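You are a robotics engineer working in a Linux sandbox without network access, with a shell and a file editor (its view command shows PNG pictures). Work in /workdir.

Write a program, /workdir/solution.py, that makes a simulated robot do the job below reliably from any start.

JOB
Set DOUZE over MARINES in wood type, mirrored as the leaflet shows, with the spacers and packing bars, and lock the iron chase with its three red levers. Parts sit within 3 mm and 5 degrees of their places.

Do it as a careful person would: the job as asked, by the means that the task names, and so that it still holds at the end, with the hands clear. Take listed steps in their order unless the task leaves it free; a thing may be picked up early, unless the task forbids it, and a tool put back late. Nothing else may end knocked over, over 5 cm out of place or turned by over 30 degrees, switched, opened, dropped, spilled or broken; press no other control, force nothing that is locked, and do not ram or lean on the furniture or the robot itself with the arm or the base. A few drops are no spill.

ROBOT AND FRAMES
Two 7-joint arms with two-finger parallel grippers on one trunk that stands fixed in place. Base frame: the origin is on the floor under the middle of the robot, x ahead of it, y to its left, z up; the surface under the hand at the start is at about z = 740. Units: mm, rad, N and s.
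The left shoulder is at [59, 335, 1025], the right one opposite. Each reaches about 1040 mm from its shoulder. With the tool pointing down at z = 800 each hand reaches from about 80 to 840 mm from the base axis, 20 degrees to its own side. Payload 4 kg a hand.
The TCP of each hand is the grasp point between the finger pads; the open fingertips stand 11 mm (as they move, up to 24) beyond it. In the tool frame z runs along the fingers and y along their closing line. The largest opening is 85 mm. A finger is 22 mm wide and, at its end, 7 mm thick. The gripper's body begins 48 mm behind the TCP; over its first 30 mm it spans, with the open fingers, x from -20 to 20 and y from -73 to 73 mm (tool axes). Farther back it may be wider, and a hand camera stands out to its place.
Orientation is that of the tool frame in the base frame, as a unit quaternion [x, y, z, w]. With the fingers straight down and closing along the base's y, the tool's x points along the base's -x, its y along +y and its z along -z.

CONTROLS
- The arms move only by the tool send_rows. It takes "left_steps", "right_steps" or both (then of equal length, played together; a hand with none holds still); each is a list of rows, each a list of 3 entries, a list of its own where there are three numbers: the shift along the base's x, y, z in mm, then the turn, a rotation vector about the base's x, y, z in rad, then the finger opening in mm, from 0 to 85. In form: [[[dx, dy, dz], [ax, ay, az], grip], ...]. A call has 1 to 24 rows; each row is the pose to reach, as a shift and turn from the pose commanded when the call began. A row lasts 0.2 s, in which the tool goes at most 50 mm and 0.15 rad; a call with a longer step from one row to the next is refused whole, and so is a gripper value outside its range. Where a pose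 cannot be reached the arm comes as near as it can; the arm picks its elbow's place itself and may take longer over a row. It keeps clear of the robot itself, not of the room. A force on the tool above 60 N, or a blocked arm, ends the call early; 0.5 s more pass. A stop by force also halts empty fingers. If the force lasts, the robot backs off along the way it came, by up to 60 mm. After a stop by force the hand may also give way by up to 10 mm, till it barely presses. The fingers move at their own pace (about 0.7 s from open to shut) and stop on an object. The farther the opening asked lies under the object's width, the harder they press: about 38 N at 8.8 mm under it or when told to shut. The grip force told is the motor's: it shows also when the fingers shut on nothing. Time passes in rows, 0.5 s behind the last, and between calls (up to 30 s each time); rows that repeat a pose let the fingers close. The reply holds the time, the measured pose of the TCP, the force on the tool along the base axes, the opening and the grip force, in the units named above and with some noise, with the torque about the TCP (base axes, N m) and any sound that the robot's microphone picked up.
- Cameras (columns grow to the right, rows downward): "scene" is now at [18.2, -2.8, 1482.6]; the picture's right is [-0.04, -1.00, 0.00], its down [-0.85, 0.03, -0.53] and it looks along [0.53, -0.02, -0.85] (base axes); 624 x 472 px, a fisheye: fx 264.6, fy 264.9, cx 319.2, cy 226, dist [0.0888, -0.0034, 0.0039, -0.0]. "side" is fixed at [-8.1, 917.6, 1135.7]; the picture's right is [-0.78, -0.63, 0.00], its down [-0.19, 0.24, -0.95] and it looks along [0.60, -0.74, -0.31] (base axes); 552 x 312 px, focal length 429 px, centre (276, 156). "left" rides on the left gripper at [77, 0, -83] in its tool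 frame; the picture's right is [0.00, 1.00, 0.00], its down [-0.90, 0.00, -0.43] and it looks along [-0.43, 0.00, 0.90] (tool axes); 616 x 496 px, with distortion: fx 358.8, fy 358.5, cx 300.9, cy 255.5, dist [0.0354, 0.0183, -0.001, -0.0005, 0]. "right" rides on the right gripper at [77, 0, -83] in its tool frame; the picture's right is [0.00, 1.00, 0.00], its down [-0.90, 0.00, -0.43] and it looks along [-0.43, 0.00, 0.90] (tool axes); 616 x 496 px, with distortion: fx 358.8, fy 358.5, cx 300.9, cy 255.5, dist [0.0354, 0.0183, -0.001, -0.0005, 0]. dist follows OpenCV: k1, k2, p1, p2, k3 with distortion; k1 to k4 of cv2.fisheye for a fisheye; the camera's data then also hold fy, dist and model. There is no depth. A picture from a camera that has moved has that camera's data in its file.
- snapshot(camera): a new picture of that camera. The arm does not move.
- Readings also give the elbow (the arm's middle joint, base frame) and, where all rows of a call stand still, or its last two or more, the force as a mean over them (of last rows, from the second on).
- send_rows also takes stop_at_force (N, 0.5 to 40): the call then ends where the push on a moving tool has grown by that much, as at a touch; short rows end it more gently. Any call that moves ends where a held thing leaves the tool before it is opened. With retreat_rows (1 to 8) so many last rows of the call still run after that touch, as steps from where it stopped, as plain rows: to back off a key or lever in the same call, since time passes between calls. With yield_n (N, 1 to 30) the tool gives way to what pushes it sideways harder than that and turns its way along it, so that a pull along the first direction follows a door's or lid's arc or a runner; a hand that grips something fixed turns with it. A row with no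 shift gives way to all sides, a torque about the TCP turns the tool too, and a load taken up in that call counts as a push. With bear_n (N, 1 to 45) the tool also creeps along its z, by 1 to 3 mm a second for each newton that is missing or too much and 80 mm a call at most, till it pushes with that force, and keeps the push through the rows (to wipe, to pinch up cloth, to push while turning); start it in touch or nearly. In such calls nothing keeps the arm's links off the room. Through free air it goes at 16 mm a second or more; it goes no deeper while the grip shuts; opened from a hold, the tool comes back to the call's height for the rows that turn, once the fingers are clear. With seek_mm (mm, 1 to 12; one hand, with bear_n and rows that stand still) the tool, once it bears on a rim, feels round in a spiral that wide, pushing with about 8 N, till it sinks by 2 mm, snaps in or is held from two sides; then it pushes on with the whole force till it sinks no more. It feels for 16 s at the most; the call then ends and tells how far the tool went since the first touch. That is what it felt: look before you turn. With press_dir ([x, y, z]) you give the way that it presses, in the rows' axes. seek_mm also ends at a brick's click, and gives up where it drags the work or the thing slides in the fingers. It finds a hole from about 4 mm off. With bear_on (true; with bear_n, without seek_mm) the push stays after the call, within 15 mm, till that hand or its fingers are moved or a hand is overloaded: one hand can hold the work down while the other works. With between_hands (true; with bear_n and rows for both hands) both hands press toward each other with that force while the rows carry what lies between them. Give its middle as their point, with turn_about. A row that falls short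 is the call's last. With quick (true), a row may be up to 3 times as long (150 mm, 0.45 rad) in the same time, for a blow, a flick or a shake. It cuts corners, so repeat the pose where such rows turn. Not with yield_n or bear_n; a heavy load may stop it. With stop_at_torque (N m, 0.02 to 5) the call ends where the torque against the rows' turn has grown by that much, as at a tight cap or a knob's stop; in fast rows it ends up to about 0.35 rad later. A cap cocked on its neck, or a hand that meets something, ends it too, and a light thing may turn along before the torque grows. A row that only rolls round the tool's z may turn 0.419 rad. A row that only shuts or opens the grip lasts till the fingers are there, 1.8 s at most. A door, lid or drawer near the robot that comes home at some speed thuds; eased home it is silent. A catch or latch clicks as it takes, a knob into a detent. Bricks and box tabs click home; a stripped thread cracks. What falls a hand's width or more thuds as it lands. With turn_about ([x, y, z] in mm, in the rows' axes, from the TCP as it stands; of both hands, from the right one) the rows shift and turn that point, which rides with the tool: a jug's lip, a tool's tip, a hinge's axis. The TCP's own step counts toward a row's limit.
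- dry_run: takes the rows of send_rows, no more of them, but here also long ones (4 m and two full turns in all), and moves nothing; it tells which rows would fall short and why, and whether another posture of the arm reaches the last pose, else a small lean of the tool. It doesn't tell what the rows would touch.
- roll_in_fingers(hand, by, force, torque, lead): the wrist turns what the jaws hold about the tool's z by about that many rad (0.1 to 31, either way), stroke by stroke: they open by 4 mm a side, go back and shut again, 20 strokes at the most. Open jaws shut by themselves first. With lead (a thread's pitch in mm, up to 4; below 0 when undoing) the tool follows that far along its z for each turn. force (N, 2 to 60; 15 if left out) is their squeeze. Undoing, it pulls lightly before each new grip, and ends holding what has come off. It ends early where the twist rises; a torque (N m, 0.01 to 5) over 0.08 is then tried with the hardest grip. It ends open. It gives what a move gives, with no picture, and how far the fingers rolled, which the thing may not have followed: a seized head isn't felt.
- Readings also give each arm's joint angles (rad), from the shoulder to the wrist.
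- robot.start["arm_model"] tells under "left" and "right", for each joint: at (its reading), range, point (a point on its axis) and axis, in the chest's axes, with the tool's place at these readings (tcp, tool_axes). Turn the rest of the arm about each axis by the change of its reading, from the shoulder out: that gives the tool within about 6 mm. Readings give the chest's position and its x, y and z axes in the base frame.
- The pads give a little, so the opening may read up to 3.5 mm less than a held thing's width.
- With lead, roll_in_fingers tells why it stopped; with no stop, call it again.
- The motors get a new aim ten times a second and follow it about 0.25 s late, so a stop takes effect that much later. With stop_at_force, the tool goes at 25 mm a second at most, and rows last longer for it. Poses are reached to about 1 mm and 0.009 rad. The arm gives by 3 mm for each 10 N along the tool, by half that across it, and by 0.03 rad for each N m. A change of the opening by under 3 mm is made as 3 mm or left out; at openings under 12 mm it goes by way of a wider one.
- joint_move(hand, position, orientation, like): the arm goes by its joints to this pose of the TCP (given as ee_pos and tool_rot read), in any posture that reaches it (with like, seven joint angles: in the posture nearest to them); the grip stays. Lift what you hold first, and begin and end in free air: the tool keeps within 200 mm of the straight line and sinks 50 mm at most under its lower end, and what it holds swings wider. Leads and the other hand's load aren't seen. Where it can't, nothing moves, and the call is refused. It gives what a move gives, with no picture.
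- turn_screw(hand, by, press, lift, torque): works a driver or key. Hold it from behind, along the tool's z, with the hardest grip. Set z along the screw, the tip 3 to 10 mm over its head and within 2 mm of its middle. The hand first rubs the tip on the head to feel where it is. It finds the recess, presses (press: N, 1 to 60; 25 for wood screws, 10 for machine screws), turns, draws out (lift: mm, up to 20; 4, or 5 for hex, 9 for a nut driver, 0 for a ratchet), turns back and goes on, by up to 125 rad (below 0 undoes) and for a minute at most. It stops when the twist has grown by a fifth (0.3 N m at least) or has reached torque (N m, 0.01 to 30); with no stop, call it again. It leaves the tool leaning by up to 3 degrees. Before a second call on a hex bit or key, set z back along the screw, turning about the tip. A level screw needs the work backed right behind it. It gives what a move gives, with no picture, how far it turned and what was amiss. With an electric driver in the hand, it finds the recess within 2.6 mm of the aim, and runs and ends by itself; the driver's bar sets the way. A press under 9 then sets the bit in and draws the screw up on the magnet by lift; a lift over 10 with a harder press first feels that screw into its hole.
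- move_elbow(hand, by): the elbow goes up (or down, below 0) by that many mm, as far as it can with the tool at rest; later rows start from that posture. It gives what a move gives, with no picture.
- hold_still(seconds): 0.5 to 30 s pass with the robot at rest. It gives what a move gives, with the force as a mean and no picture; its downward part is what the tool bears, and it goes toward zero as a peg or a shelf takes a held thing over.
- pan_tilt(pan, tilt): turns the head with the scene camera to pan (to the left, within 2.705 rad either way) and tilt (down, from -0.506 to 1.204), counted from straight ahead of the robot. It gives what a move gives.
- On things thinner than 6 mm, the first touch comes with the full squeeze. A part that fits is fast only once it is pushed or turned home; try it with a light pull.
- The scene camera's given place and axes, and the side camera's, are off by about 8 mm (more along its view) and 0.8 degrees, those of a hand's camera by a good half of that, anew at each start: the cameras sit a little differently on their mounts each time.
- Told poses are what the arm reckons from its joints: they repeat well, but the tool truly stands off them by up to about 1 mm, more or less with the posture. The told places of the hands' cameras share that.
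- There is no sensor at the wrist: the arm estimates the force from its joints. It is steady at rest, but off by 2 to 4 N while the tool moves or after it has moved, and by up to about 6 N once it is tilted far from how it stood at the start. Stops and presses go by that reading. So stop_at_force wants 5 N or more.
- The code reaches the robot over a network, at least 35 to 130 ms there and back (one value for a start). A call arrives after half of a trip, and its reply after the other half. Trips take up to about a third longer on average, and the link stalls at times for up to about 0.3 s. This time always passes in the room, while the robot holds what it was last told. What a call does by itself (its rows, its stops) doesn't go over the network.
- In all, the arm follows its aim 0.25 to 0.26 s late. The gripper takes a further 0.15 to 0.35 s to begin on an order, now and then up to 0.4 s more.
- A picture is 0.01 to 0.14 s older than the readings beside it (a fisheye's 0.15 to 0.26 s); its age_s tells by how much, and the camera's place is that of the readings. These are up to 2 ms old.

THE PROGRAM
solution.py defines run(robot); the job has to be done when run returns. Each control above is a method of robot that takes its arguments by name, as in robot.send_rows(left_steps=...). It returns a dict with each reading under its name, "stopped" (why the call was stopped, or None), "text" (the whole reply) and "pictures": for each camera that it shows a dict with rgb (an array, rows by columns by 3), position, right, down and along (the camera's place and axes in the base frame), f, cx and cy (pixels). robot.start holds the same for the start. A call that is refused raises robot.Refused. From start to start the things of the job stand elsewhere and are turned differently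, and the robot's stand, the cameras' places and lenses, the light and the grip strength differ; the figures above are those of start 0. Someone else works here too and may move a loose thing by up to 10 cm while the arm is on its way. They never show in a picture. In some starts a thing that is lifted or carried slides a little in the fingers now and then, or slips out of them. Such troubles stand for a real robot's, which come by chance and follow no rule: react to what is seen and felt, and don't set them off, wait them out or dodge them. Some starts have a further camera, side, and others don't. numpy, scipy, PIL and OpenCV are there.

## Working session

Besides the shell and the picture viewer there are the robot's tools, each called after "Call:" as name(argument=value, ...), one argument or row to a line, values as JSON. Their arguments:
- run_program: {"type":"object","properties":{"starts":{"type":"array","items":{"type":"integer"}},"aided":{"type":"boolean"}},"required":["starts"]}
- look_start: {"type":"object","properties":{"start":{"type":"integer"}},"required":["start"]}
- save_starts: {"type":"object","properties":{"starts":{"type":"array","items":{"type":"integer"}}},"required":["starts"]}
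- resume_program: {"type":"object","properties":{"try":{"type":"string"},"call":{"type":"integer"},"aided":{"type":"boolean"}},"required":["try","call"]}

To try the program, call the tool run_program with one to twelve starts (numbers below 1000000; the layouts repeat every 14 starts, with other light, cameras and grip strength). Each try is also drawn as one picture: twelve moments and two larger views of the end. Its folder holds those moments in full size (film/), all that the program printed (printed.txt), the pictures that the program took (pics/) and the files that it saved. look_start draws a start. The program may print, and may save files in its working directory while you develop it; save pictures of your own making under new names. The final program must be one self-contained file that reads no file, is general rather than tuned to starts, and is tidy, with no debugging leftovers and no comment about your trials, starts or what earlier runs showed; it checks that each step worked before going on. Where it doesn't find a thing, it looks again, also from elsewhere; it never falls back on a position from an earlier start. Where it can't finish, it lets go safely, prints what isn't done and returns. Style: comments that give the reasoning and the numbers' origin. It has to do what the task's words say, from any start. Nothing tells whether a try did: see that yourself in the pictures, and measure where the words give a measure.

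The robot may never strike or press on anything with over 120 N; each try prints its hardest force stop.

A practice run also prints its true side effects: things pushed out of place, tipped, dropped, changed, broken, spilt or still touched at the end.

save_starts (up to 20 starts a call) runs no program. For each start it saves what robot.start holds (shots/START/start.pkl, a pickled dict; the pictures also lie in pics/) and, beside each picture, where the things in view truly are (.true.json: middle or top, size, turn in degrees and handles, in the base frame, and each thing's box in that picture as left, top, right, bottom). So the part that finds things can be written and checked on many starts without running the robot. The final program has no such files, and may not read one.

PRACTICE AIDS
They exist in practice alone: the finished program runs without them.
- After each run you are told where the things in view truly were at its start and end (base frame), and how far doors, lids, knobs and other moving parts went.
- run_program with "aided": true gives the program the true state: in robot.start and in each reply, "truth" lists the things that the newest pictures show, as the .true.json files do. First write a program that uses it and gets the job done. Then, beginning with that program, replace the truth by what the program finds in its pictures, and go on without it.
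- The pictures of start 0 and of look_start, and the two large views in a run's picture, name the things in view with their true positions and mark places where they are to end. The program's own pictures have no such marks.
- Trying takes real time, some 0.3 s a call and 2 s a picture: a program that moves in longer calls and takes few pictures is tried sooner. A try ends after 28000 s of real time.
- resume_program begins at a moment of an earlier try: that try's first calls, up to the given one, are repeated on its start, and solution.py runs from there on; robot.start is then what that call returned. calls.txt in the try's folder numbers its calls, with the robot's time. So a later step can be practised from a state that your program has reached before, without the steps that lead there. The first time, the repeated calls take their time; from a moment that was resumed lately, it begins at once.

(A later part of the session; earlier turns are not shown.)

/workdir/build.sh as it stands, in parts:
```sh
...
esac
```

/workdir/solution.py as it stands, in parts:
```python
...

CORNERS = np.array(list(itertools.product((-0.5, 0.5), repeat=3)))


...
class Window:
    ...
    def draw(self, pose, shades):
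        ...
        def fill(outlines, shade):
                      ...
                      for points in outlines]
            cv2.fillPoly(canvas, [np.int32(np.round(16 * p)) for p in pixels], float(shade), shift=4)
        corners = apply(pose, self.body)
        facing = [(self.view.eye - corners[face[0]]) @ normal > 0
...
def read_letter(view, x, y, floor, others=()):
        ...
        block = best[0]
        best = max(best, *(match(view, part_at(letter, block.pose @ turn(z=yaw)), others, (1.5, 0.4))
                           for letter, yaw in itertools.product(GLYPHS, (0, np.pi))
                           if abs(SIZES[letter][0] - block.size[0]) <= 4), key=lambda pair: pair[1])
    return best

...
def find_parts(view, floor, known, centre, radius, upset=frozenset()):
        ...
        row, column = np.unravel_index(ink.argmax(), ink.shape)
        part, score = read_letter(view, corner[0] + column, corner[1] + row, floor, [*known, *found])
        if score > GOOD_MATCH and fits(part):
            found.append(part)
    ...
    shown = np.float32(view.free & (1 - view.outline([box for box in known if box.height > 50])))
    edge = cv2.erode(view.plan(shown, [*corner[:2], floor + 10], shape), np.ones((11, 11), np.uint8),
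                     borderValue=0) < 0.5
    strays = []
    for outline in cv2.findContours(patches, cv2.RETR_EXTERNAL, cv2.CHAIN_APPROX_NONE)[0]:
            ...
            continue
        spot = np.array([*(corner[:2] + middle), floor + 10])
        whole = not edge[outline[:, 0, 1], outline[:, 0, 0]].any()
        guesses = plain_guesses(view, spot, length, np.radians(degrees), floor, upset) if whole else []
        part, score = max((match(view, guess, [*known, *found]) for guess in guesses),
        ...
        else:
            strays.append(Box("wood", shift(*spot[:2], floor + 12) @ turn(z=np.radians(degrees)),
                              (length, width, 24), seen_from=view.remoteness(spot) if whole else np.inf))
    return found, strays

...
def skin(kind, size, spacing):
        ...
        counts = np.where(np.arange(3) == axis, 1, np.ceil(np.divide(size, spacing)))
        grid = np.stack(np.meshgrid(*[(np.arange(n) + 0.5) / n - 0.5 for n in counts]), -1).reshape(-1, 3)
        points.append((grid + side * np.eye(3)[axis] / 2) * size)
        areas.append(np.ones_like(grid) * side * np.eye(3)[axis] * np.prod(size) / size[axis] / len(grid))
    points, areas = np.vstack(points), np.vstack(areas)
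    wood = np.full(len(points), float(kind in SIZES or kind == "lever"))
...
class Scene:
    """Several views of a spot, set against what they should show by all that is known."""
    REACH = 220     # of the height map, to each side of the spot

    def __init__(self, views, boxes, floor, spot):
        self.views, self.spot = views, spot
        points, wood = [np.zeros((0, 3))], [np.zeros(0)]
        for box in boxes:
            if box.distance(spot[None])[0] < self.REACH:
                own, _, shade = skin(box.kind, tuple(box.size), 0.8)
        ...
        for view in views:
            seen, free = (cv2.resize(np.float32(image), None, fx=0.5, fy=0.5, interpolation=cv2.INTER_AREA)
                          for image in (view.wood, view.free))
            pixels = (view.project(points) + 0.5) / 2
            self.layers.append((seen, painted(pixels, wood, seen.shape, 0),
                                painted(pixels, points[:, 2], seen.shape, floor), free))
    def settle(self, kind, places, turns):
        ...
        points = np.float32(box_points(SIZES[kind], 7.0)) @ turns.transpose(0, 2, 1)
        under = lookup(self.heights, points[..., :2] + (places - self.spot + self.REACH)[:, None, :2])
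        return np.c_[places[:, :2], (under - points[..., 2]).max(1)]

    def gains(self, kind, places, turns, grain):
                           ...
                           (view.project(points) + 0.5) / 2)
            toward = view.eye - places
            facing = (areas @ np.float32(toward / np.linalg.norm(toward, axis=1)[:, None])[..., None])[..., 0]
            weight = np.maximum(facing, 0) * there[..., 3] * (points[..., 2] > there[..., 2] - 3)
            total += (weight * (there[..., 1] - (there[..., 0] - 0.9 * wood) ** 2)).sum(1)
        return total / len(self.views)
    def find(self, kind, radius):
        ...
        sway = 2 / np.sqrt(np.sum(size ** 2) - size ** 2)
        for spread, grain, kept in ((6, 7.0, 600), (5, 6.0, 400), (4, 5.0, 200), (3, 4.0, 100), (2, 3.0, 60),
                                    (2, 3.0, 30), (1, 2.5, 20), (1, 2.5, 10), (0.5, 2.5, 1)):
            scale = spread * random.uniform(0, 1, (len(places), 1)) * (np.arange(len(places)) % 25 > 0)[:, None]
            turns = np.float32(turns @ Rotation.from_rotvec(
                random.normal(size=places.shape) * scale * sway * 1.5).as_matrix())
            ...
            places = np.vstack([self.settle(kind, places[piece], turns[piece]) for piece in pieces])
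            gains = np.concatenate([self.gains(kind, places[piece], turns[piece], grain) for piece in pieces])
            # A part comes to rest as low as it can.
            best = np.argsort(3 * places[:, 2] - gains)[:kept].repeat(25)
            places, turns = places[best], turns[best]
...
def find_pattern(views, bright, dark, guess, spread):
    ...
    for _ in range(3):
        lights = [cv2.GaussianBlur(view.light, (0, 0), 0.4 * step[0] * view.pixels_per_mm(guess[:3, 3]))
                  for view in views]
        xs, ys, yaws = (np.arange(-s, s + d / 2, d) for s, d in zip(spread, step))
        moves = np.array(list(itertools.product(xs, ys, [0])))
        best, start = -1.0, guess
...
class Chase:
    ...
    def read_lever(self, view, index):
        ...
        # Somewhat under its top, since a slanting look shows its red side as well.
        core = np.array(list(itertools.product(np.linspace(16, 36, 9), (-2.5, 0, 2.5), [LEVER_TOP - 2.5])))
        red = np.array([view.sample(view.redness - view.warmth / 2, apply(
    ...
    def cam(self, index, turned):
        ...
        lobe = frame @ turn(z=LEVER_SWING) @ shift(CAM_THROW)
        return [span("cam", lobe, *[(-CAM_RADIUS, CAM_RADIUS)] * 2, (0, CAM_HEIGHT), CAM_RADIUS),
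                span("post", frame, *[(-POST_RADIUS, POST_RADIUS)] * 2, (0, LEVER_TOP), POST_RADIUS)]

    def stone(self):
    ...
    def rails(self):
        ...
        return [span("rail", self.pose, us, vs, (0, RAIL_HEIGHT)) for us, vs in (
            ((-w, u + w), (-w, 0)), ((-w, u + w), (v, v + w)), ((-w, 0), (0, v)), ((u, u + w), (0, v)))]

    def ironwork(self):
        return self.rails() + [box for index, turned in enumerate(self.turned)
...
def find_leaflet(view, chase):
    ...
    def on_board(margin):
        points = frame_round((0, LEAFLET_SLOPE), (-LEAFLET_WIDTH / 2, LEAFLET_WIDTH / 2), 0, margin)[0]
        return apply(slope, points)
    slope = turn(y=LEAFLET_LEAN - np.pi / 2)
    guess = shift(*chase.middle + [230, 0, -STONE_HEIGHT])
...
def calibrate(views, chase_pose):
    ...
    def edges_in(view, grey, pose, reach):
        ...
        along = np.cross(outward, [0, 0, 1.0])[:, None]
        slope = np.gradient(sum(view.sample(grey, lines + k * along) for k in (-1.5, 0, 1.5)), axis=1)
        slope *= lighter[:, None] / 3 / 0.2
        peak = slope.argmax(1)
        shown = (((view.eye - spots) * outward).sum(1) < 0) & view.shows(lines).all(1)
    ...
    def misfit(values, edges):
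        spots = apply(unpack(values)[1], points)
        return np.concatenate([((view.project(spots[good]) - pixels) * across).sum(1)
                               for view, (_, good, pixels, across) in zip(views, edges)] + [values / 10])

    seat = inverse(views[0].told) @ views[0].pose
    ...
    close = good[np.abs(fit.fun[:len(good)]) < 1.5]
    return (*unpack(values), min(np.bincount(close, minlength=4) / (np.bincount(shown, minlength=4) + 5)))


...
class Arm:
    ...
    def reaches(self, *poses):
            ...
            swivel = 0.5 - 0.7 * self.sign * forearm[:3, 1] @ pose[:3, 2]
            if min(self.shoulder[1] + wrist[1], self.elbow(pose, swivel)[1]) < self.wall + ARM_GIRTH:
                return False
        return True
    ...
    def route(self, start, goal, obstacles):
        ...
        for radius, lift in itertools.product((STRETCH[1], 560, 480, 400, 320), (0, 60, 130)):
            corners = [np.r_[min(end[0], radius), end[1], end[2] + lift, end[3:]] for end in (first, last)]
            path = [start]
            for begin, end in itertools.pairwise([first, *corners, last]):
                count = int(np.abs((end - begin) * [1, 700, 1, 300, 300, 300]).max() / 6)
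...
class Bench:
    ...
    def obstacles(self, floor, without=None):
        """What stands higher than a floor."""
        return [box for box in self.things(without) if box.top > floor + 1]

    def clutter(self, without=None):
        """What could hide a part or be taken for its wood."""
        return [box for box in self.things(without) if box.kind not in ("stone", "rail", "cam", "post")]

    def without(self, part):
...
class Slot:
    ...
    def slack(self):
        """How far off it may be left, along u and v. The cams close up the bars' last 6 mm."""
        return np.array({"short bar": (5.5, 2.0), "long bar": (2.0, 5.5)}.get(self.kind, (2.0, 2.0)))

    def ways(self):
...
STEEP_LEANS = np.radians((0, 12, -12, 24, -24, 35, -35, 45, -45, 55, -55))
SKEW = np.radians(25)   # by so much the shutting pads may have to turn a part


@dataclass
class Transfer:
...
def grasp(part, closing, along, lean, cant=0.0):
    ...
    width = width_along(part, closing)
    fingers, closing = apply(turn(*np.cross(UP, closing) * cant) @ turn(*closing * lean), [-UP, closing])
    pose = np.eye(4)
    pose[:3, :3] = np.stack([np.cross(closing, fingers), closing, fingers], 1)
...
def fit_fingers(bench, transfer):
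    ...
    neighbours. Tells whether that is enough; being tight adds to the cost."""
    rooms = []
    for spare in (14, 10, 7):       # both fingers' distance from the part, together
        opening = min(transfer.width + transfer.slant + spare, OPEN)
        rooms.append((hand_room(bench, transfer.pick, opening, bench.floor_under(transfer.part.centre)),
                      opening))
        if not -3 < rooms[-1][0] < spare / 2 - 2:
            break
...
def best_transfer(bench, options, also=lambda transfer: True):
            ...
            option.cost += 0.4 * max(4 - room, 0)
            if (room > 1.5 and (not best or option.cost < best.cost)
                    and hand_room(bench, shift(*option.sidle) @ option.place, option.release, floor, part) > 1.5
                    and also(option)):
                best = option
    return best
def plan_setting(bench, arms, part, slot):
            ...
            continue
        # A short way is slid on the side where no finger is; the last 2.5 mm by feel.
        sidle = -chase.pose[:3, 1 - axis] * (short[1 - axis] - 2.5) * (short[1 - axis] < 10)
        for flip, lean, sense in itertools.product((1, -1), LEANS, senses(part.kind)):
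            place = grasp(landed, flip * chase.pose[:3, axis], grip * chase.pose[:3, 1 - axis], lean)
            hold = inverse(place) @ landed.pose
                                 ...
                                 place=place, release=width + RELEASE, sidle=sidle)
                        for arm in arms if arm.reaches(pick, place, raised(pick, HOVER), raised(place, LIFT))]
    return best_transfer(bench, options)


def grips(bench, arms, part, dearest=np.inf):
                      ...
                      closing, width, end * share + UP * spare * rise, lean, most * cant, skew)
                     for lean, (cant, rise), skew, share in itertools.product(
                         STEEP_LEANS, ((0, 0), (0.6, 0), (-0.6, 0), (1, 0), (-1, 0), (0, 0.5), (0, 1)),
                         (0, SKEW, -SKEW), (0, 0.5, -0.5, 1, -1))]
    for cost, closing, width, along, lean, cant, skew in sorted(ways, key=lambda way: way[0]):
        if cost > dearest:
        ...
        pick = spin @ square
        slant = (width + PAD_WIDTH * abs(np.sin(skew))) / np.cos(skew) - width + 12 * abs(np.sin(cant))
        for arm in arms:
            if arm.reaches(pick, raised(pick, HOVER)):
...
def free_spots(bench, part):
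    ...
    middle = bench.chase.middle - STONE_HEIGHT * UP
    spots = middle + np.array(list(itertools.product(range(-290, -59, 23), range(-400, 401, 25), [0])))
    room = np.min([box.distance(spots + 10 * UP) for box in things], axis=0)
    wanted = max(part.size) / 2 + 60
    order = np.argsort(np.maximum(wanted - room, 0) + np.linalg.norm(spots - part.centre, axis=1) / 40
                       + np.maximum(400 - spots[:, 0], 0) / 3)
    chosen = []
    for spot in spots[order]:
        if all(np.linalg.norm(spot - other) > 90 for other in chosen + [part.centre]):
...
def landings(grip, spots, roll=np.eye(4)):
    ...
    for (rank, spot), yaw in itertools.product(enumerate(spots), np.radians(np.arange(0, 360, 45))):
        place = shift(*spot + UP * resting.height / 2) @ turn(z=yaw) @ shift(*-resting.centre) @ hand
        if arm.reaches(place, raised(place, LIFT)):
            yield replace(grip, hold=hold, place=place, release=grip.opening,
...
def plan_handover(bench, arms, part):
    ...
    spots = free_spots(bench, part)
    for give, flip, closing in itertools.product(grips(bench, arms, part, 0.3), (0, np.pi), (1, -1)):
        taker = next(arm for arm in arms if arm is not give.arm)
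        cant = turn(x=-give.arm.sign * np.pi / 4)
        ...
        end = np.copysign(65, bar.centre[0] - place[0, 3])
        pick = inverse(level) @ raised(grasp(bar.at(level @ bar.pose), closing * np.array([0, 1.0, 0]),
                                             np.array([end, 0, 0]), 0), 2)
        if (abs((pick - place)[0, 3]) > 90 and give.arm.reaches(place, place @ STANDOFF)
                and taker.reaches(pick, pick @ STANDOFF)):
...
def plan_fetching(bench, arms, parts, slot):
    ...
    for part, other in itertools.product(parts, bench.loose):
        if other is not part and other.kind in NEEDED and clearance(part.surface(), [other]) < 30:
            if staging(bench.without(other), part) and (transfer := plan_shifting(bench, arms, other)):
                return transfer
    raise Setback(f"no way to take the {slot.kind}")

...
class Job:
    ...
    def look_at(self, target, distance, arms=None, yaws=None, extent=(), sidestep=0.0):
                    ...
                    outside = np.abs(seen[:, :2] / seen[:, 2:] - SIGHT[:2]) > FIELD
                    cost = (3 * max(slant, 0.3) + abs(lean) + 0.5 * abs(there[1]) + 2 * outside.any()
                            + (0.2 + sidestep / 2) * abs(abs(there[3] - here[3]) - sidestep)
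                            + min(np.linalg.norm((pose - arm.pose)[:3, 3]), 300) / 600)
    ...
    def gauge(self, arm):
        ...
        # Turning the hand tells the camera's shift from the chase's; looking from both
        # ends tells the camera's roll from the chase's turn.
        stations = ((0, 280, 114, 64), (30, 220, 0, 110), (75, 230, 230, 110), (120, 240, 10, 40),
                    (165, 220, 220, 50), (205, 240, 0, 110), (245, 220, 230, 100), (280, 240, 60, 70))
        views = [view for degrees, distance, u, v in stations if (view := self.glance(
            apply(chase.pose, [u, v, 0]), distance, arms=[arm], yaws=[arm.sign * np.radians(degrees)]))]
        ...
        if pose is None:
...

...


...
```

```bash
cd /workdir && export OMP_NUM_THREADS=1 && grep -n "np.array(list(itertools.product" src/[a-i]*.py | cut -c1-130 && python - <<'E'
from ed import *
# ---- a helper for grids of points
sub('c_geom','''CORNERS = np.array(list(itertools.product((-0.5, 0.5), repeat=3)))
''','''def lattice(xs, ys, zs=(0,)):
    """A point for each combination of these coordinates."""
    return np.array(list(itertools.product(xs, ys, zs)))


CORNERS = lattice(*[(-0.5, 0.5)] * 3)
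''')
sub('e_chase','np.array(list(itertools.product(xs, ys, [0])))','lattice(xs, ys)')
sub('e_chase','np.array(list(itertools.product(np.linspace(16, 36, 9), (-2.5, 0, 2.5), [LEVER_TOP - 2.5])))','lattice(np.linspace(16, 36, 9), (-2.5, 0, 2.5), [LEVER_TOP - 2.5])')
sub('h_plan','np.array(list(itertools.product(range(-290, -59, 23), range(-400, 401, 25), [0])))','lattice(range(-290, -59, 23), range(-400, 401, 25))')
sub('i_job','np.array(list(itertools.product((-25, 25), (-25, 25), [0])))','lattice((-25, 25), (-25, 25))')
sub('i_job','np.array(list(itertools.product(range(-360, 361, 90), range(-600, 601, 100), [0])))','lattice(range(-360, 361, 90), range(-600, 601, 100))')

# ---- vision
sub('d_vision','''            cv2.fillPoly(canvas, [np.int32(np.round(16 * p)) for p in pixels], float(shade), shift=4)
''','''            sixteenths = [np.int32(np.round(16 * outline)) for outline in pixels]
            cv2.fillPoly(canvas, sixteenths, float(shade), shift=4)
''')
sub('d_vision','''        best = max(best, *(match(view, part_at(letter, block.pose @ turn(z=yaw)), others, (1.5, 0.4))
                           for letter, yaw in itertools.product(GLYPHS, (0, np.pi))
                           if abs(SIZES[letter][0] - block.size[0]) <= 4), key=lambda pair: pair[1])
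''','''        alike = [part_at(letter, block.pose @ turn(z=yaw))
                 for letter, yaw in itertools.product(GLYPHS, (0, np.pi))
                 if abs(SIZES[letter][0] - block.size[0]) <= 4]
        best = max(best, *(match(view, guess, others, (1.5, 0.4)) for guess in alike),
                   key=lambda pair: pair[1])
''')
sub('d_vision','''        part, score = read_letter(view, corner[0] + column, corner[1] + row, floor, [*known, *found])
''','''        part, score = read_letter(view, *corner[:2] + (column, row), floor, [*known, *found])
''')
sub('d_vision','''    edge = cv2.erode(view.plan(shown, [*corner[:2], floor + 10], shape), np.ones((11, 11), np.uint8),
                     borderValue=0) < 0.5
''','''    edge = cv2.erode(view.plan(shown, [*corner[:2], floor + 10], shape),
                     np.ones((11, 11), np.uint8), borderValue=0) < 0.5
''')
sub('d_vision','''        spot = np.array([*(corner[:2] + middle), floor + 10])
''','''        spot, yaw = np.array([*(corner[:2] + middle), floor + 10]), np.radians(degrees)
''')
sub('d_vision','plain_guesses(view, spot, length, np.radians(degrees), floor, upset) if whole','plain_guesses(view, spot, length, yaw, floor, upset) if whole')
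sub('d_vision','''            strays.append(Box("wood", shift(*spot[:2], floor + 12) @ turn(z=np.radians(degrees)),
                              (length, width, 24), seen_from=view.remoteness(spot) if whole else np.inf))
''','''            strays.append(Box("wood", shift(*spot[:2], floor + 12) @ turn(z=yaw),
                              (length, width, 24),
                              seen_from=view.remoteness(spot) if whole else np.inf))
''')

# ---- hunt
sub('dz_hunt','''        grid = np.stack(np.meshgrid(*[(np.arange(n) + 0.5) / n - 0.5 for n in counts]), -1).reshape(-1, 3)
        points.append((grid + side * np.eye(3)[axis] / 2) * size)
        areas.append(np.ones_like(grid) * side * np.eye(3)[axis] * np.prod(size) / size[axis] / len(grid))
''','''        grid = lattice(*[(np.arange(n) + 0.5) / n - 0.5 for n in counts])
        normal = side * np.eye(3)[axis]
        points.append((grid + normal / 2) * size)
        areas.append(np.ones_like(grid) * normal * np.prod(size) / size[axis] / len(grid))
''')
sub('dz_hunt','''            seen, free = (cv2.resize(np.float32(image), None, fx=0.5, fy=0.5, interpolation=cv2.INTER_AREA)
                          for image in (view.wood, view.free))
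''','''            seen, free = (cv2.resize(np.float32(image), None, fx=0.5, fy=0.5,
                                     interpolation=cv2.INTER_AREA)
                          for image in (view.wood, view.free))
''')
sub('dz_hunt','''        under = lookup(self.heights, points[..., :2] + (places - self.spot + self.REACH)[:, None, :2])
''','''        on_map = (places - self.spot + self.REACH)[:, None, :2]
        under = lookup(self.heights, points[..., :2] + on_map)
''')
sub('dz_hunt','''            toward = view.eye - places
            facing = (areas @ np.float32(toward / np.linalg.norm(toward, axis=1)[:, None])[..., None])[..., 0]
''','''            toward = view.eye - places
            toward = np.float32(toward / np.linalg.norm(toward, axis=1)[:, None])
            facing = (areas @ toward[..., None])[..., 0]
''')
sub('dz_hunt','''    REACH = 220     # of the height map, to each side of the spot
''','''    REACH = 220     # of the height map, to each side of the spot
    # The rounds of the search: how far poses are varied, the finest detail that counts,
    # and how many poses are kept. Each of those is then copied so many times.
    ROUNDS = ((6, 7.0, 600), (5, 6.0, 400), (4, 5.0, 200), (3, 4.0, 100), (2, 3.0, 60),
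              (2, 3.0, 30), (1, 2.5, 20), (1, 2.5, 10), (0.5, 2.5, 1))
    COPIES = 25
''')
sub('dz_hunt','''        for spread, grain, kept in ((6, 7.0, 600), (5, 6.0, 400), (4, 5.0, 200), (3, 4.0, 100), (2, 3.0, 60),
                                    (2, 3.0, 30), (1, 2.5, 20), (1, 2.5, 10), (0.5, 2.5, 1)):
            scale = spread * random.uniform(0, 1, (len(places), 1)) * (np.arange(len(places)) % 25 > 0)[:, None]
''','''        for spread, grain, kept in self.ROUNDS:
            scale = spread * random.uniform(0, 1, (len(places), 1))
            scale[::self.COPIES] = 0        # one copy of each stays as it is
''')
sub('dz_hunt','''            gains = np.concatenate([self.gains(kind, places[piece], turns[piece], grain) for piece in pieces])
''','''            gains = np.concatenate([self.gains(kind, places[piece], turns[piece], grain)
                                    for piece in pieces])
''')
sub('dz_hunt','[:kept].repeat(25)','[:kept].repeat(self.COPIES)')

# ---- chase
sub('e_chase','''        lights = [cv2.GaussianBlur(view.light, (0, 0), 0.4 * step[0] * view.pixels_per_mm(guess[:3, 3]))
                  for view in views]
''','''        blur = 0.4 * step[0]
        lights = [cv2.GaussianBlur(view.light, (0, 0), blur * view.pixels_per_mm(guess[:3, 3]))
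                  for view in views]
''')
sub('e_chase','''        return [span("cam", lobe, *[(-CAM_RADIUS, CAM_RADIUS)] * 2, (0, CAM_HEIGHT), CAM_RADIUS),
                span("post", frame, *[(-POST_RADIUS, POST_RADIUS)] * 2, (0, LEVER_TOP), POST_RADIUS)]
''','''        return [span(kind, axis, (-radius, radius), (-radius, radius), (0, height), radius)
                for kind, axis, radius, height in (("cam", lobe, CAM_RADIUS, CAM_HEIGHT),
                                                   ("post", frame, POST_RADIUS, LEVER_TOP))]
''')
sub('e_chase','''            ((-w, u + w), (-w, 0)), ((-w, u + w), (v, v + w)), ((-w, 0), (0, v)), ((u, u + w), (0, v)))]
''','''            ((-w, u + w), (-w, 0)), ((-w, u + w), (v, v + w)),
            ((-w, 0), (0, v)), ((u, u + w), (0, v)))]
''')
sub('e_chase','''        points = frame_round((0, LEAFLET_SLOPE), (-LEAFLET_WIDTH / 2, LEAFLET_WIDTH / 2), 0, margin)[0]
        return apply(slope, points)
''','''        across = (-LEAFLET_WIDTH / 2, LEAFLET_WIDTH / 2)
        return apply(slope, frame_round((0, LEAFLET_SLOPE), across, 0, margin)[0])
''')
sub('e_chase','''        slope = np.gradient(sum(view.sample(grey, lines + k * along) for k in (-1.5, 0, 1.5)), axis=1)
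        slope *= lighter[:, None] / 3 / 0.2
''','''        profiles = np.mean([view.sample(grey, lines + k * along) for k in (-1.5, 0, 1.5)], axis=0)
        slope = np.gradient(profiles, 0.2, axis=1) * lighter[:, None]
''')
sub('e_chase','''        return np.concatenate([((view.project(spots[good]) - pixels) * across).sum(1)
                               for view, (_, good, pixels, across) in zip(views, edges)] + [values / 10])
''','''        misses = [((view.project(spots[good]) - pixels) * across).sum(1)
                  for view, (_, good, pixels, across) in zip(views, edges)]
        return np.concatenate([*misses, values / 10])   # what the views leave open stays small
''')
sub('e_chase','''    return (*unpack(values), min(np.bincount(close, minlength=4) / (np.bincount(shown, minlength=4) + 5)))
''','''    shares = np.bincount(close, minlength=4) / (np.bincount(shown, minlength=4) + 5)
    return *unpack(values), shares.min()
''')

# ---- arm, bench
sub('f_arm','''            if min(self.shoulder[1] + wrist[1], self.elbow(pose, swivel)[1]) < self.wall + ARM_GIRTH:
''','''            rightmost = min(self.shoulder[1] + wrist[1], self.elbow(pose, swivel)[1])
            if rightmost < self.wall + ARM_GIRTH:
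''')
sub('f_arm','''            corners = [np.r_[min(end[0], radius), end[1], end[2] + lift, end[3:]] for end in (first, last)]
''','''            corners = [np.r_[min(end[0], radius), end[1], end[2] + lift, end[3:]]
                       for end in (first, last)]
''')
sub('g_bench','''        return [box for box in self.things(without) if box.kind not in ("stone", "rail", "cam", "post")]
''','''        return [box for box in self.things(without)
                if box.kind not in ("stone", "rail", "cam", "post")]
''')

# ---- plans
sub('h_plan','''        return np.array({"short bar": (5.5, 2.0), "long bar": (2.0, 5.5)}.get(self.kind, (2.0, 2.0)))
''','''        return np.where([self.kind == "short bar", self.kind == "long bar"], 5.5, 2.0)
''')
sub('h_plan','''    fingers, closing = apply(turn(*np.cross(UP, closing) * cant) @ turn(*closing * lean), [-UP, closing])
''','''    tilt = turn(*np.cross(UP, closing) * cant) @ turn(*closing * lean)
    fingers, closing = apply(tilt, [-UP, closing])
''')
sub('h_plan','''    rooms = []
    for spare''','''    rooms, floor = [], bench.floor_under(transfer.part.centre)
    for spare''')
sub('h_plan','''        rooms.append((hand_room(bench, transfer.pick, opening, bench.floor_under(transfer.part.centre)),
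                      opening))
''','''        rooms.append((hand_room(bench, transfer.pick, opening, floor), opening))
''')
sub('h_plan','''            if (room > 1.5 and (not best or option.cost < best.cost)
                    and hand_room(bench, shift(*option.sidle) @ option.place, option.release, floor, part) > 1.5
                    and also(option)):
''','''            sidled = shift(*option.sidle) @ option.place
            if (room > 1.5 and (not best or option.cost < best.cost)
                    and hand_room(bench, sidled, option.release, floor, part) > 1.5
                    and also(option)):
''')
sub('h_plan','''        # A short way is slid on the side where no finger is; the last 2.5 mm by feel.
        sidle = -chase.pose[:3, 1 - axis] * (short[1 - axis] - 2.5) * (short[1 - axis] < 10)
''','''        closing, along = chase.pose[:3, axis], chase.pose[:3, 1 - axis]
        # A short way is slid on the side where no finger is; the last 2.5 mm by feel.
        sidle = -along * (short[1 - axis] - 2.5) * (short[1 - axis] < 10)
''')
sub('h_plan','grasp(landed, flip * chase.pose[:3, axis], grip * chase.pose[:3, 1 - axis], lean)','grasp(landed, flip * closing, grip * along, lean)')
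sub('h_plan','''                        for arm in arms if arm.reaches(pick, place, raised(pick, HOVER), raised(place, LIFT))]
''','''                        for arm in arms
                        if arm.reaches(pick, place, raised(pick, HOVER), raised(place, LIFT))]
''')
sub('h_plan','''                     for lean, (cant, rise), skew, share in itertools.product(
                         STEEP_LEANS, ((0, 0), (0.6, 0), (-0.6, 0), (1, 0), (-1, 0), (0, 0.5), (0, 1)),
                         (0, SKEW, -SKEW), (0, 0.5, -0.5, 1, -1))]
''','''                     for lean, (cant, rise), skew, share in itertools.product(
                         STEEP_LEANS, CANTS_AND_RISES, (0, SKEW, -SKEW), (0, 0.5, -0.5, 1, -1))]
''')
sub('h_plan','''SKEW = np.radians(25)   # by so much the shutting pads may have to turn a part
''','''SKEW = np.radians(25)   # by so much the shutting pads may have to turn a part
# A part's spare height can go to canting the hand or to gripping higher; in shares of it:
CANTS_AND_RISES = ((0, 0), (0.6, 0), (-0.6, 0), (1, 0), (-1, 0), (0, 0.5), (0, 1))
''')
sub('h_plan','''        slant = (width + PAD_WIDTH * abs(np.sin(skew))) / np.cos(skew) - width + 12 * abs(np.sin(cant))
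''','''        slant = ((width + PAD_WIDTH * abs(np.sin(skew))) / np.cos(skew) - width
                 + 12 * abs(np.sin(cant)))
''')
sub('h_plan','''    order = np.argsort(np.maximum(wanted - room, 0) + np.linalg.norm(spots - part.centre, axis=1) / 40
                       + np.maximum(400 - spots[:, 0], 0) / 3)
''','''    order = np.argsort(np.maximum(wanted - room, 0)
                       + np.linalg.norm(spots - part.centre, axis=1) / 40
                       + np.maximum(400 - spots[:, 0], 0) / 3)      # nearer in, the arms are cramped
''')
sub('h_plan','''        place = shift(*spot + UP * resting.height / 2) @ turn(z=yaw) @ shift(*-resting.centre) @ hand
''','''        centre = spot + UP * resting.height / 2
        place = shift(*centre) @ turn(z=yaw) @ shift(*-resting.centre) @ hand
''')
sub('h_plan','''    for give, flip, closing in itertools.product(grips(bench, arms, part, 0.3), (0, np.pi), (1, -1)):
''','''    for give, flip, side in itertools.product(grips(bench, arms, part, 0.3), (0, np.pi), (1, -1)):
''')
sub('h_plan','''        pick = inverse(level) @ raised(grasp(bar.at(level @ bar.pose), closing * np.array([0, 1.0, 0]),
                                             np.array([end, 0, 0]), 0), 2)
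''','''        square = grasp(bar.at(level @ bar.pose), np.array([0.0, side, 0]), np.array([end, 0, 0]), 0)
        pick = inverse(level) @ raised(square, 2)
''')
sub('h_plan','''        if other is not part and other.kind in NEEDED and clearance(part.surface(), [other]) < 30:
            if staging(bench.without(other), part) and (transfer := plan_shifting(bench, arms, other)):
                return transfer
''','''        if (other is not part and other.kind in NEEDED and clearance(part.surface(), [other]) < 30
                and staging(bench.without(other), part)
                and (transfer := plan_shifting(bench, arms, other))):
            return transfer
''')

# ---- job
sub('i_job','''                    cost = (3 * max(slant, 0.3) + abs(lean) + 0.5 * abs(there[1]) + 2 * outside.any()
''','''                    cost = (3 * max(slant, 0.3) + abs(lean) + abs(there[1]) / 2 + 2 * outside.any()
''')
sub('i_job','''        # ends tells the camera's roll from the chase's turn.
        stations = ((0, 280, 114, 64), (30, 220, 0, 110), (75, 230, 230, 110), (120, 240, 10, 40),
                    (165, 220, 220, 50), (205, 240, 0, 110), (245, 220, 230, 100), (280, 240, 60, 70))
        views = [view for degrees, distance, u, v in stations if (view := self.glance(
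            apply(chase.pose, [u, v, 0]), distance, arms=[arm], yaws=[arm.sign * np.radians(degrees)]))]
''','''        # ends tells the camera's roll from the chase's turn.
        stations = ((0, 280, 114, 64), (30, 220, 0, 110), (75, 230, 230, 110),
                    (120, 240, 10, 40), (165, 220, 220, 50), (205, 240, 0, 110),
                    (245, 220, 230, 100), (280, 240, 60, 70))
        views = [view for degrees, distance, u, v in stations
                 if (view := self.glance(apply(chase.pose, [u, v, 0]), distance, arms=[arm],
                                         yaws=[arm.sign * np.radians(degrees)]))]
''')
sub('i_job','''        if np.linalg.norm(found[0].middle - found[1].middle) > 7:      # each arm is true to 2 mm or so
''','''        # Each arm with its camera is true to 2 mm or so.
        if np.linalg.norm(found[0].middle - found[1].middle) > 7:
''')
sub('i_job','''            self.survey(focus + np.array([[0, -90, 0], [-90, 0, 0], [90, 0, 0], [0, 90, 0]]), found)
            rummage_at([*sorted(strays(), key=lambda spot: np.linalg.norm(spot - focus))[:2], focus])
''','''            self.survey(focus + np.array([[0, -90, 0], [-90, 0, 0], [90, 0, 0], [0, 90, 0]]), found)
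            nearest = sorted(strays(), key=lambda spot: np.linalg.norm(spot - focus))[:2]
            rummage_at([*nearest, focus])
''')
sub('i_job','''        arm, chase = transfer.arm, self.bench.chase
        try:''','''        arm, bench = transfer.arm, self.bench
        try:''')
sub('i_job','''            among_cams = "bar" in slot.kind and self.bench.floor_under(landed.centre) == self.bench.stone_z
            inward = -chase.pose[:3, slot.slack().argmax()] if among_cams else None
''','''            among_cams = "bar" in slot.kind and bench.floor_under(landed.centre) == bench.stone_z
            inward = -bench.chase.pose[:3, slot.slack().argmax()] if among_cams else None
''')
sub('i_job','''        seen = next((box for box in self.bench.loose if box.kind == part.kind and overlap(box, part)), None)
''','''        seen = next((box for box in self.bench.loose
                     if box.kind == part.kind and overlap(box, part)), None)
''')
sub('i_job','''                                 2.0 if error[1 - axis] < 6 else -1.0) for _, part, axis, error in faults):
''','''                                 2.0 if error[1 - axis] < 6 else -1.0)
                       for _, part, axis, error in faults):
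''')
sub('i_job','''        bench.parts = [replace(part, slot=None) if part.slot in stubborn else
                       part.at(part.slot.pose(chase)) if part.slot in slots else part for part in bench.parts]
''','''        bench.parts = [replace(part, slot=None) if part.slot in stubborn else
                       part.at(part.slot.pose(chase)) if part.slot in slots else part
                       for part in bench.parts]
''')
sub('i_job','''            try:
                if lost := bench.note_losses():
                    self.search(lost[0])
                elif checked != len(missing) < len(SLOTS) and (not slot or "bar" in slot.kind or setbacks[slot]):
''','''            check_due = not slot or "bar" in slot.kind or setbacks[slot]
            try:
                if lost := bench.note_losses():
                    self.search(lost[0])
                elif check_due and len(missing) not in (checked, len(SLOTS)):
''')
sub('i_job','''            return [pose_at(angle) for angle in np.linspace(start, end, int(abs(end - start) / 0.09) + 2)[1:]]
''','''            count = int(abs(end - start) / 0.09) + 2        # under 3 mm a row
            return [pose_at(angle) for angle in np.linspace(start, end, count)[1:]]
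''')
sub('i_job','''            here, there = (complex(*apply(pivot, pose[:3, 3])[:2]) for pose in (arm.pose, pose_at(aim)))
''','''            here, there = (complex(*(pivot @ pose)[:2, 3]) for pose in (arm.pose, pose_at(aim)))
''')
sub('i_job','''        levers = [chase.lever(index, turned) for index in range(len(LEVERS)) for turned in (0, 1, 2)]
''','''        # The picture must take in the levers' whole swing, which is about 2 rad.
        levers = itertools.starmap(chase.lever, itertools.product(range(len(LEVERS)), (0, 1, 2)))
''')
sub('i_job','''        slots = self.bench.open_slots() if self.bench else SLOTS
        levers = sum(not (self.bench and self.bench.chase.locked(index)) for index in range(len(LEVERS)))
        return f"not set: {', '.join(slot.kind for slot in slots) or 'none'}; levers open: {levers}"
''','''        if not self.bench:
            return "nothing is set or locked"
        kinds = ", ".join(slot.kind for slot in self.bench.open_slots())
        levers = sum(not self.bench.chase.locked(index) for index in range(len(LEVERS)))
        return f"not set: {kinds or 'none'}; levers open: {levers}"
''')
sub('i_job','''        ahead = shift(680''','''        # The search starts from the middle of the table and spreads over all that both
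        # hands reach.
        ahead = shift(680''')
E
sh build.sh final && awk 'length>100{print FNR":"$0}' solution.py; python -c "import solution" && wc -l solution.py; cat t_head.py t_cal.py t_mc.py t_hunt.py | head -90
```

```text
src/c_geom.py:58:CORNERS = np.array(list(itertools.product((-0.5, 0.5), repeat=3)))
src/e_chase.py:27:        moves = np.array(list(itertools.product(xs, ys, [0])))
src/e_chase.py:83:        core = np.array(list(itertools.product(np.linspace(16, 36, 9), (-2.5, 0, 2.5), [LEVER_TOP - 2.5])))
src/h_plan.py:248:    spots = middle + np.array(list(itertools.product(range(-290, -59, 23), range(-400, 401, 25), [0])))
src/i_job.py:181:        around = np.array(list(itertools.product((-25, 25), (-25, 25), [0])))
src/i_job.py:248:        grid = middle + np.array(list(itertools.product(range(-360, 361, 90), range(-600, 601, 100), [0])))
1635:                       + np.maximum(400 - spots[:, 0], 0) / 3)      # nearer in, the arms are cramped
2457 solution.py
from rp import *
ahead = shift(680, -100, TABLE_Z + STONE_HEIGHT) @ turn(z=np.pi / 2)
for p in sorted(glob.glob('runs/01[4678]*')):
    r=Run(p); f=[f for f in sorted(glob.glob(p+'/pics/*scene.png')) if '/000_' not in f][0]; v=View(load(f)); t0=time.time()
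    c,s=Chase.find([v],ahead,(240,320,0.6)); l,s2=find_leaflet(v,c)
    print(p[5:],(c.middle-r.chase.middle)[:2].round(),round(np.degrees(yaw_of(c.pose))-90,1),round(s,2),(l.centre-r.tall[0].centre+r.chase.middle-c.middle)[:2].round(),round(s2,2),f'{time.time()-t0:.0f}s')
from rp import *
def raw(r,i):
    e=r.log[i]; return View(load(r.files[i]),None,np.eye(4),e['pose'],e['gap'])
def cal_views(r,side): return [raw(r,i) for i,e in enumerate(r.log[:18]) if e['side']==side and e['tint'] is None]
if __name__=='__main__':
  rng=np.random.default_rng(int(sys.argv[1])); extra=float(sys.argv[2])
  for p in sorted(sum((glob.glob('runs/'+a+'*') for a in sys.argv[3:]),[])):
    r=Run(p); c=r.chase.pose[:2,3]; true=shift(*(np.round((c-[4,6])/50)*50+[4,6]),759.4)@turn(z=np.pi/2); out=[]
    for side in ('left','right'):
        V=cal_views(r,side); err=shift(*rng.normal(size=3)*extra*3)@turn(*rng.normal(size=3)*extra*0.005)
        for v in V: v.pose=v.told=v.told@err
        g=shift(*rng.uniform(-25,25,2),0.6)@true@about([114,64,0],turn(z=rng.uniform(-.05,.05)))
        t0=time.time(); pose=locate_chase(V,g); f=Chase(pose); s=0; pose[2,3]=759.4; m,pose,share=calibrate(V,pose)
        e=(Chase(pose).middle-Chase(true).middle)[:2]
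        out.append(f"{(f.middle-Chase(true).middle)[:2].round()} {s:.2f} -> {e.round(1)} |m|{np.linalg.norm(m[:2,3]):.0f} {share:.2f} {time.time()-t0:.0f}s"+(' BAD' if np.abs(e).max()>2 else ''))
    print(p[5:],'   '.join(out),flush=True)
"""random single-part placements round the chase: is there a plan?"""
from rp import *
d=pickle.load(open('shots/0/start.pkl','rb'))
class R: start=d
arms=[Arm(R,'left'),Arm(R,'right')]
seed,n,mode=int(sys.argv[1]),int(sys.argv[2]),sys.argv[3]
rng=np.random.default_rng(seed); slope=turn(y=LEAFLET_LEAN-np.pi/2); res=Counter()
def drop(B,kind,att=np.eye(4),near=None,far=False,gap=8):
    while True:
        p=B.chase.middle[:2]+rng.uniform([-340,-600],[330,600]) if near is None else near+rng.uniform(-110,110,2)
        r=np.hypot(*p)
        if r>1010 or p[0]<290 or far and r<800 or not B.chase.within_work_area(np.r_[p,750]): continue
        lf=B.tall[0]
        if p[0]>lf.centre[0]-110 and abs(p[1]-lf.centre[1])<235: continue
        b=lying(kind,*p,740,rng.uniform(0,7),att)
        if clearance(b.surface(),B.things())>gap: return b
for k in range(n):
    ch=Chase(shift(rng.choice([654,704,754]),rng.choice([-44,-94,-144,-194]),760)@turn(z=np.pi/2))
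    lf=span("leaflet",shift(ch.pose[0,3]+rng.uniform(155,170),ch.middle[1]+rng.uniform(-45,100),740)@slope,(0,LEAFLET_SLOPE+10),(-223,223),(-120,10))
    for a in arms: a.wall=ch.middle[1]-WALL
    B=Bench(ch,[lf]); i=int(rng.choice([*range(17),7,15,15,16])); sl=SLOTS[i]
    B.parts=[replace(part_at(s.kind,s.pose(ch)),slot=s) for s in SLOTS[:i]]+[lying('C',*(ch.pose[:2,3]+[-145,383]),740,np.pi/2),lying('P',*(ch.pose[:2,3]+[-74,383]),740,np.pi/2)]
    att=np.eye(4)
    if mode=='tip':
        while True:
            att=[turn(x=np.pi/2),turn(y=np.pi/2),turn(x=np.pi)][rng.integers(3 if sl.kind in GLYPHS else 2)]
            if part_at(sl.kind,att).height<40: break
    part=B.swap(None,drop(B,sl.kind,att,far=mode=='far',gap=3))
    for j,s in enumerate(SLOTS[i+1:]): B.swap(None,drop(B,s.kind,near=part.centre[:2] if j<2 and mode=='near' else None,gap=3 if mode=='near' else 30))
    t0=time.time(); steps=[]; start=part
    try:
        for _ in range(6):
            t=plan_fetching(B,arms,[b for b in B.loose if b is part],sl); u=t.onward or t
            lean=np.degrees(np.arccos(min(-t.pick[2,2],1)))
            t.arm.load=apply(t.hold,box_points(t.part.size,12.0)); t.arm.grip=t.width
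            up=lambda a,p: raised(p,max(740+LIFT-apply(p,a.bulk())[:,2].min(),0))
            steps.append(f"{'H' if t.onward else ''}{'' if t.part is part else 'other '}{t.arm.side[0]} c{t.cost:.1f} l{lean:.0f} s{t.slant:.0f}")
            try: t.arm.route(up(t.arm,t.pick),up(t.arm,t.place),B.things(t.part))
            except Setback: steps[-1]+=' NOROUTE'
            t.arm.load=NO_LOAD
            try: t.arm.route(t.arm.rest,raised(t.pick,HOVER),B.things())
            except Setback: steps[-1]+=' NOROUTE0'
            new=B.swap(t.part,u.landed)
            if t.part is part: part=new
            if B.floor_under(part.centre)>750: break
        else: steps.append('LOOP')
    except Setback as why: steps.append('NOWAY')
    txt=' | '.join(steps); bad=any(w in txt for w in('NO','LOOP')); res['bad' if bad else len(steps)]+=1
    if bad or len(sys.argv)>4: print(k,sl.kind,start.centre.round(),'dir',np.degrees(np.arctan2(*start.pose[1::-1,np.argmax(start.size)])).round(),'chase',ch.pose[:2,3],'leaf',lf.centre[:2].round(),f'{time.time()-t0:.0f}s',txt,flush=True)
print(mode,res)
from rp import *
def wire(v,b,im,col,k):
    p=np.int32(((v.project(b.corners())+.5)*k-.5)*16)
    for j,(f,n) in enumerate(zip(BOX_FACES,Window.normals(b.pose))):
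        if (v.eye-b.corners()[f[0]])@n>0: cv2.polylines(im,[p[f]],True,(255,0,255) if j==5 else col,1,cv2.LINE_AA,4)
def sheet(views,b,spot,R=110,k=2):
    o=[]
    for v in views:
        im=cv2.resize(v.rgb.astype('u1'),None,fx=k,fy=k,interpolation=cv2.INTER_CUBIC); im=(255*(im/255.)**.7).astype('u1'); wire(v,b,im,(0,255,0),k)
        c=v.project(b.centre)*k; o.append(cv2.getRectSubPix(im,(2*R*k*3//4,)*2,tuple(map(float,c))))
    return np.hstack(o)
def tilt(b): return np.degrees(np.arccos(np.abs(b.pose[2,:3]).max()))
if __name__=='__main__':
  rows=[]
  for a in sys.argv[1:]:
    p,kind,xy,idx=a.split(':'); r=Run('runs/'+p); idx=list(map(int,idx.split(','))); V=[r.view(i) for i in idx]
    B=Bench(r.chase,r.tall,[mk(b) for b in r.log[idx[0]]['parts'] if b['kind']!='wood']); spot=np.r_[eval(xy),760.]
    t0=time.time(); S=Scene(V,[b for b in B.things() if b not in B.tall],B.table_z,spot); t1=time.time(); b,g=S.find(kind,80)
```

```bash
cd /workdir && export OMP_NUM_THREADS=1 && python - <<'E'
from ed import *
sub('h_plan','''    order = np.argsort(np.maximum(wanted - room, 0)
''','''    # Within 400 mm of the robot the arms are cramped.
    order = np.argsort(np.maximum(wanted - room, 0)
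''')
sub('h_plan',"      # nearer in, the arms are cramped","")
E
sh build.sh final && cat > t_same.py <<'E'
import sys,pickle,glob,os,importlib,numpy as np
sys.path.insert(0,'/tmp'); from dev import load
M=importlib.import_module(sys.argv[1]); globals().update(vars(M)); out=[]
def mk(d): return Box(**{k:(SLOTS[v] if k=="slot" and v is not None else v) for k,v in d.items()})
class R: start=pickle.load(open('shots/0/start.pkl','rb'))
arms=[Arm(R,'left'),Arm(R,'right')]
def P(name,*a): print(name,*[np.round(np.asarray(x,float),2).ravel().tolist() for x in a],flush=True)
for path,hunt in (('runs/019_start37',None),('runs/018_start29',('E',(659,-26),(75,76,77)))):
    d=pickle.load(open(path+'/log.pkl','rb')); log=d['log']; chase=Chase(d['chase']); tall=[mk(b) for b in d['tall']]
    files=[f for f in sorted(glob.glob(path+'/pics/*.png'),key=lambda f:int(os.path.basename(f).split('_')[0])) if ('left' in f or 'right' in f) and '/000_' not in f]
    def view(i):
        e=log[i]; Q=load(files[i]); m,t,o=d['arms'][e['side']]; Q['position']=Q['position']+o
        return View(Q,t,m,shift(*(o-e['offset']))@e['pose'],e['gap'])
    if hunt:
        B=Bench(chase,tall,[mk(b) for b in log[hunt[2][0]]['parts'] if b['kind']!='wood'])
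        b,g=Scene([view(i) for i in hunt[2]],[x for x in B.things() if x not in tall],B.table_z,np.r_[hunt[1],774.]).find(hunt[0],80); P('hunt',b.centre,b.pose[2,:3],g); continue
    v=View(load([f for f in sorted(glob.glob(path+'/pics/*scene.png')) if '/000_' not in f][0])); c,s=Chase.find([v],shift(680,-100,760)@turn(z=np.pi/2),(240,320,.6)); l,s2=find_leaflet(v,c); P('head',c.middle,s,l.centre,s2)
    V=[View(load(files[i]),None,np.eye(4),log[i]['pose'],log[i]['gap']) for i in range(8)]; p=locate_chase(V,c.pose); m,p,sh=calibrate(V,p); P('cal',m[:3,3],p[:3,3],sh)
    P('iron',[b.centre for b in chase.ironwork()],[(*b.size,b.rounding) for b in chase.ironwork()]); P('slack',[s.slack() for s in SLOTS]); P('lever',[chase.read_lever(view(len(log)-2),k) for k in range(3)])
    for i in (18,21,24,52,88):
        v=view(i); B=Bench(chase,tall,[mk(b) for b in log[i]['parts']]); B.upset=log[i]['upset']; B.observe(v,B.table_z,v.eye+v.pose[:3,2]*(B.table_z-v.eye[2])/v.pose[2,2],280); P('obs%d'%i,[b.centre for b in B.loose])
    for i in (30,38,46,54,60,70,80,86,90):
        B=Bench(chase,tall,[mk(b) for b in log[i]['parts']]); sl=B.open_slots()[0]; parts=[b for b in B.loose if b.kind==sl.kind]
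        if parts: t=plan_fetching(B,arms,parts,sl); P('plan '+sl.kind,t.pick,t.place,t.cost,t.sidle,t.opening)
    B=Bench(chase,tall,[]); b=B.swap(None,lying('long bar',450,100,B.table_z,.4,turn(x=np.pi/2))); t=plan_fetching(B,arms,[b],SLOTS[15]); P('hand',t.pick,t.place,t.onward.pick,t.onward.place)
E
(python t_same.py before > /tmp/a.txt 2>&1 & python t_same.py solution > /tmp/b.txt 2>&1; wait); wc -l /tmp/a.txt /tmp/b.txt; diff /tmp/a.txt /tmp/b.txt | cut -c1-250; cut -c1-60 /tmp/b.txt
```

```text
  21 /tmp/a.txt
  21 /tmp/b.txt
  42 total
19c19
<   File "/tmp/before.py", line 1722, in plan_fetching
---
>   File "/workdir/solution.py", line 1758, in plan_fetching
21c21
< before.Setback: no way to take the R
---
> solution.Setback: no way to take the R
head [672.29, 67.54, 760.0] [0.64] [1030.48, 36.22, 861.46] 
cal [-1.8, -0.92, 3.35] [755.37, -42.84, 760.0] [0.76]
iron [762.27, 70.81, 765.65, 619.47, 70.84, 765.65, 690.84, 
slack [2.0, 2.0, 2.0, 2.0, 2.0, 2.0, 2.0, 2.0, 2.0, 2.0, 2.0
lever [2.07, 2.05, 2.06]
obs18 [569.3, -451.32, 748.15, 740.71, -414.79, 751.15, 825.
obs21 [569.3, -451.32, 748.15, 740.71, -414.79, 751.15, 825.
obs24 [569.3, -451.32, 748.15, 740.71, -414.79, 751.15, 825.
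obs52 [825.17, -300.23, 748.15, 527.91, 131.57, 751.15, 857.
obs88 [680.47, 339.27, 751.15, 610.1, 339.19, 751.15, 648.08
plan O [-0.78, -0.61, -0.14, 519.23, -0.6, 0.79, -0.11, 385.
plan Z [-0.93, 0.18, 0.34, 659.58, 0.17, 0.98, -0.06, -179.2
plan strip [0.29, -0.96, 0.0, 661.71, -0.96, -0.29, 0.0, 466
plan M [0.17, -0.98, -0.12, 473.46, -0.8, -0.21, 0.56, 17.43
Traceback (most recent call last):
  File "/workdir/t_same.py", line 24, in <module>
    if parts: t=plan_fetching(B,arms,parts,sl); P('plan '+sl
                ~~~~~~~~~~~~~^^^^^^^^^^^^^^^^^
  File "/workdir/solution.py", line 1758, in plan_fetching
    raise Setback(f"no way to take the {slot.kind}")
solution.Setback: no way to take the R
```

```bash
cd /workdir && export OMP_NUM_THREADS=1 && grep " #60 \| #59 " runs/019_start37/notes.txt | cut -c1-120 && python - <<'E'
s=open('t_same.py').read()
s=s.replace("if parts: t=plan_fetching(B,arms,parts,sl); P('plan '+sl.kind,t.pick,t.place,t.cost,t.sidle,t.opening)","B.parts=[b.at(b.slot.pose(chase)) if b.slot else b for b in B.parts]\n        if parts: t=plan_fetching(B,arms,parts,sl); P('plan '+sl.kind,t.pick,t.place,t.cost,t.sidle,t.opening)")
open('t_same.py','w').write(s)
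E
(python t_same.py before > /tmp/a.txt 2>&1 & python t_same.py solution > /tmp/b.txt 2>&1; wait); wc -l /tmp/a.txt /tmp/b.txt; diff /tmp/a.txt /tmp/b.txt | cut -c1-250; tail -8 /tmp/b.txt | cut -c1-90
```

```text
  refit A 0.99 [-0.  0.] #59 c290
  carry A left to [686.  27. 771.]  0.41 43.0 [236.   0.   0.] [26.  0.  0.] #59 c290
  gripped left 29 28.7 [ 0.39  0.38 -0.18] [ 0.4 -1.4  0.7] #59 c293
  landed False [-0.12  0.63  0.  ] [1.  0.3 1.4] 28.7 #59 c296
== 9 A 739.6 #59 c300
  off A 22.4 -0.1 0.2 #60 c302
  push True A [-0. -1.] 22.43 #60 c306
  21 /tmp/a.txt
  21 /tmp/b.txt
  42 total
21c21
< hunt [660.43, -21.94, 775.46] [-0.68, -0.01, -0.73] [1085.45]
---
> hunt [661.32, -22.97, 775.48] [0.68, -0.01, -0.73] [1086.61]
plan M [0.17, -0.98, -0.12, 473.46, -0.8, -0.21, 0.56, 17.43, -0.57, -0.0, -0.82, 768.09, 
plan R [0.24, 0.97, 0.0, 580.91, 0.97, -0.24, 0.0, 422.94, 0.0, 0.0, -1.0, 766.65, 0.0, 0.
plan E [0.95, 0.32, 0.0, 735.3, 0.32, -0.95, 0.0, -143.71, 0.0, 0.0, -1.0, 766.97, 0.0, 0.
plan long bar [0.44, -0.88, 0.2, 801.41, -0.8, -0.48, -0.36, -256.92, 0.41, -0.0, -0.91, 7
plan short bar [0.81, 0.14, 0.57, 852.38, 0.11, -0.99, 0.08, 12.16, 0.57, 0.0, -0.82, 759.
plan short bar [-0.21, -0.97, 0.15, 645.55, -0.79, 0.26, 0.55, -116.81, -0.57, -0.0, -0.82
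hand [0.92, 0.39, 0.0, 488.22, 0.39, -0.92, 0.0, 116.16, 0.0, 0.0, -1.0, 767.18, 0.0, 0.0,
hunt [661.32, -22.97, 775.48] [0.68, -0.01, -0.73] [1086.61]
```

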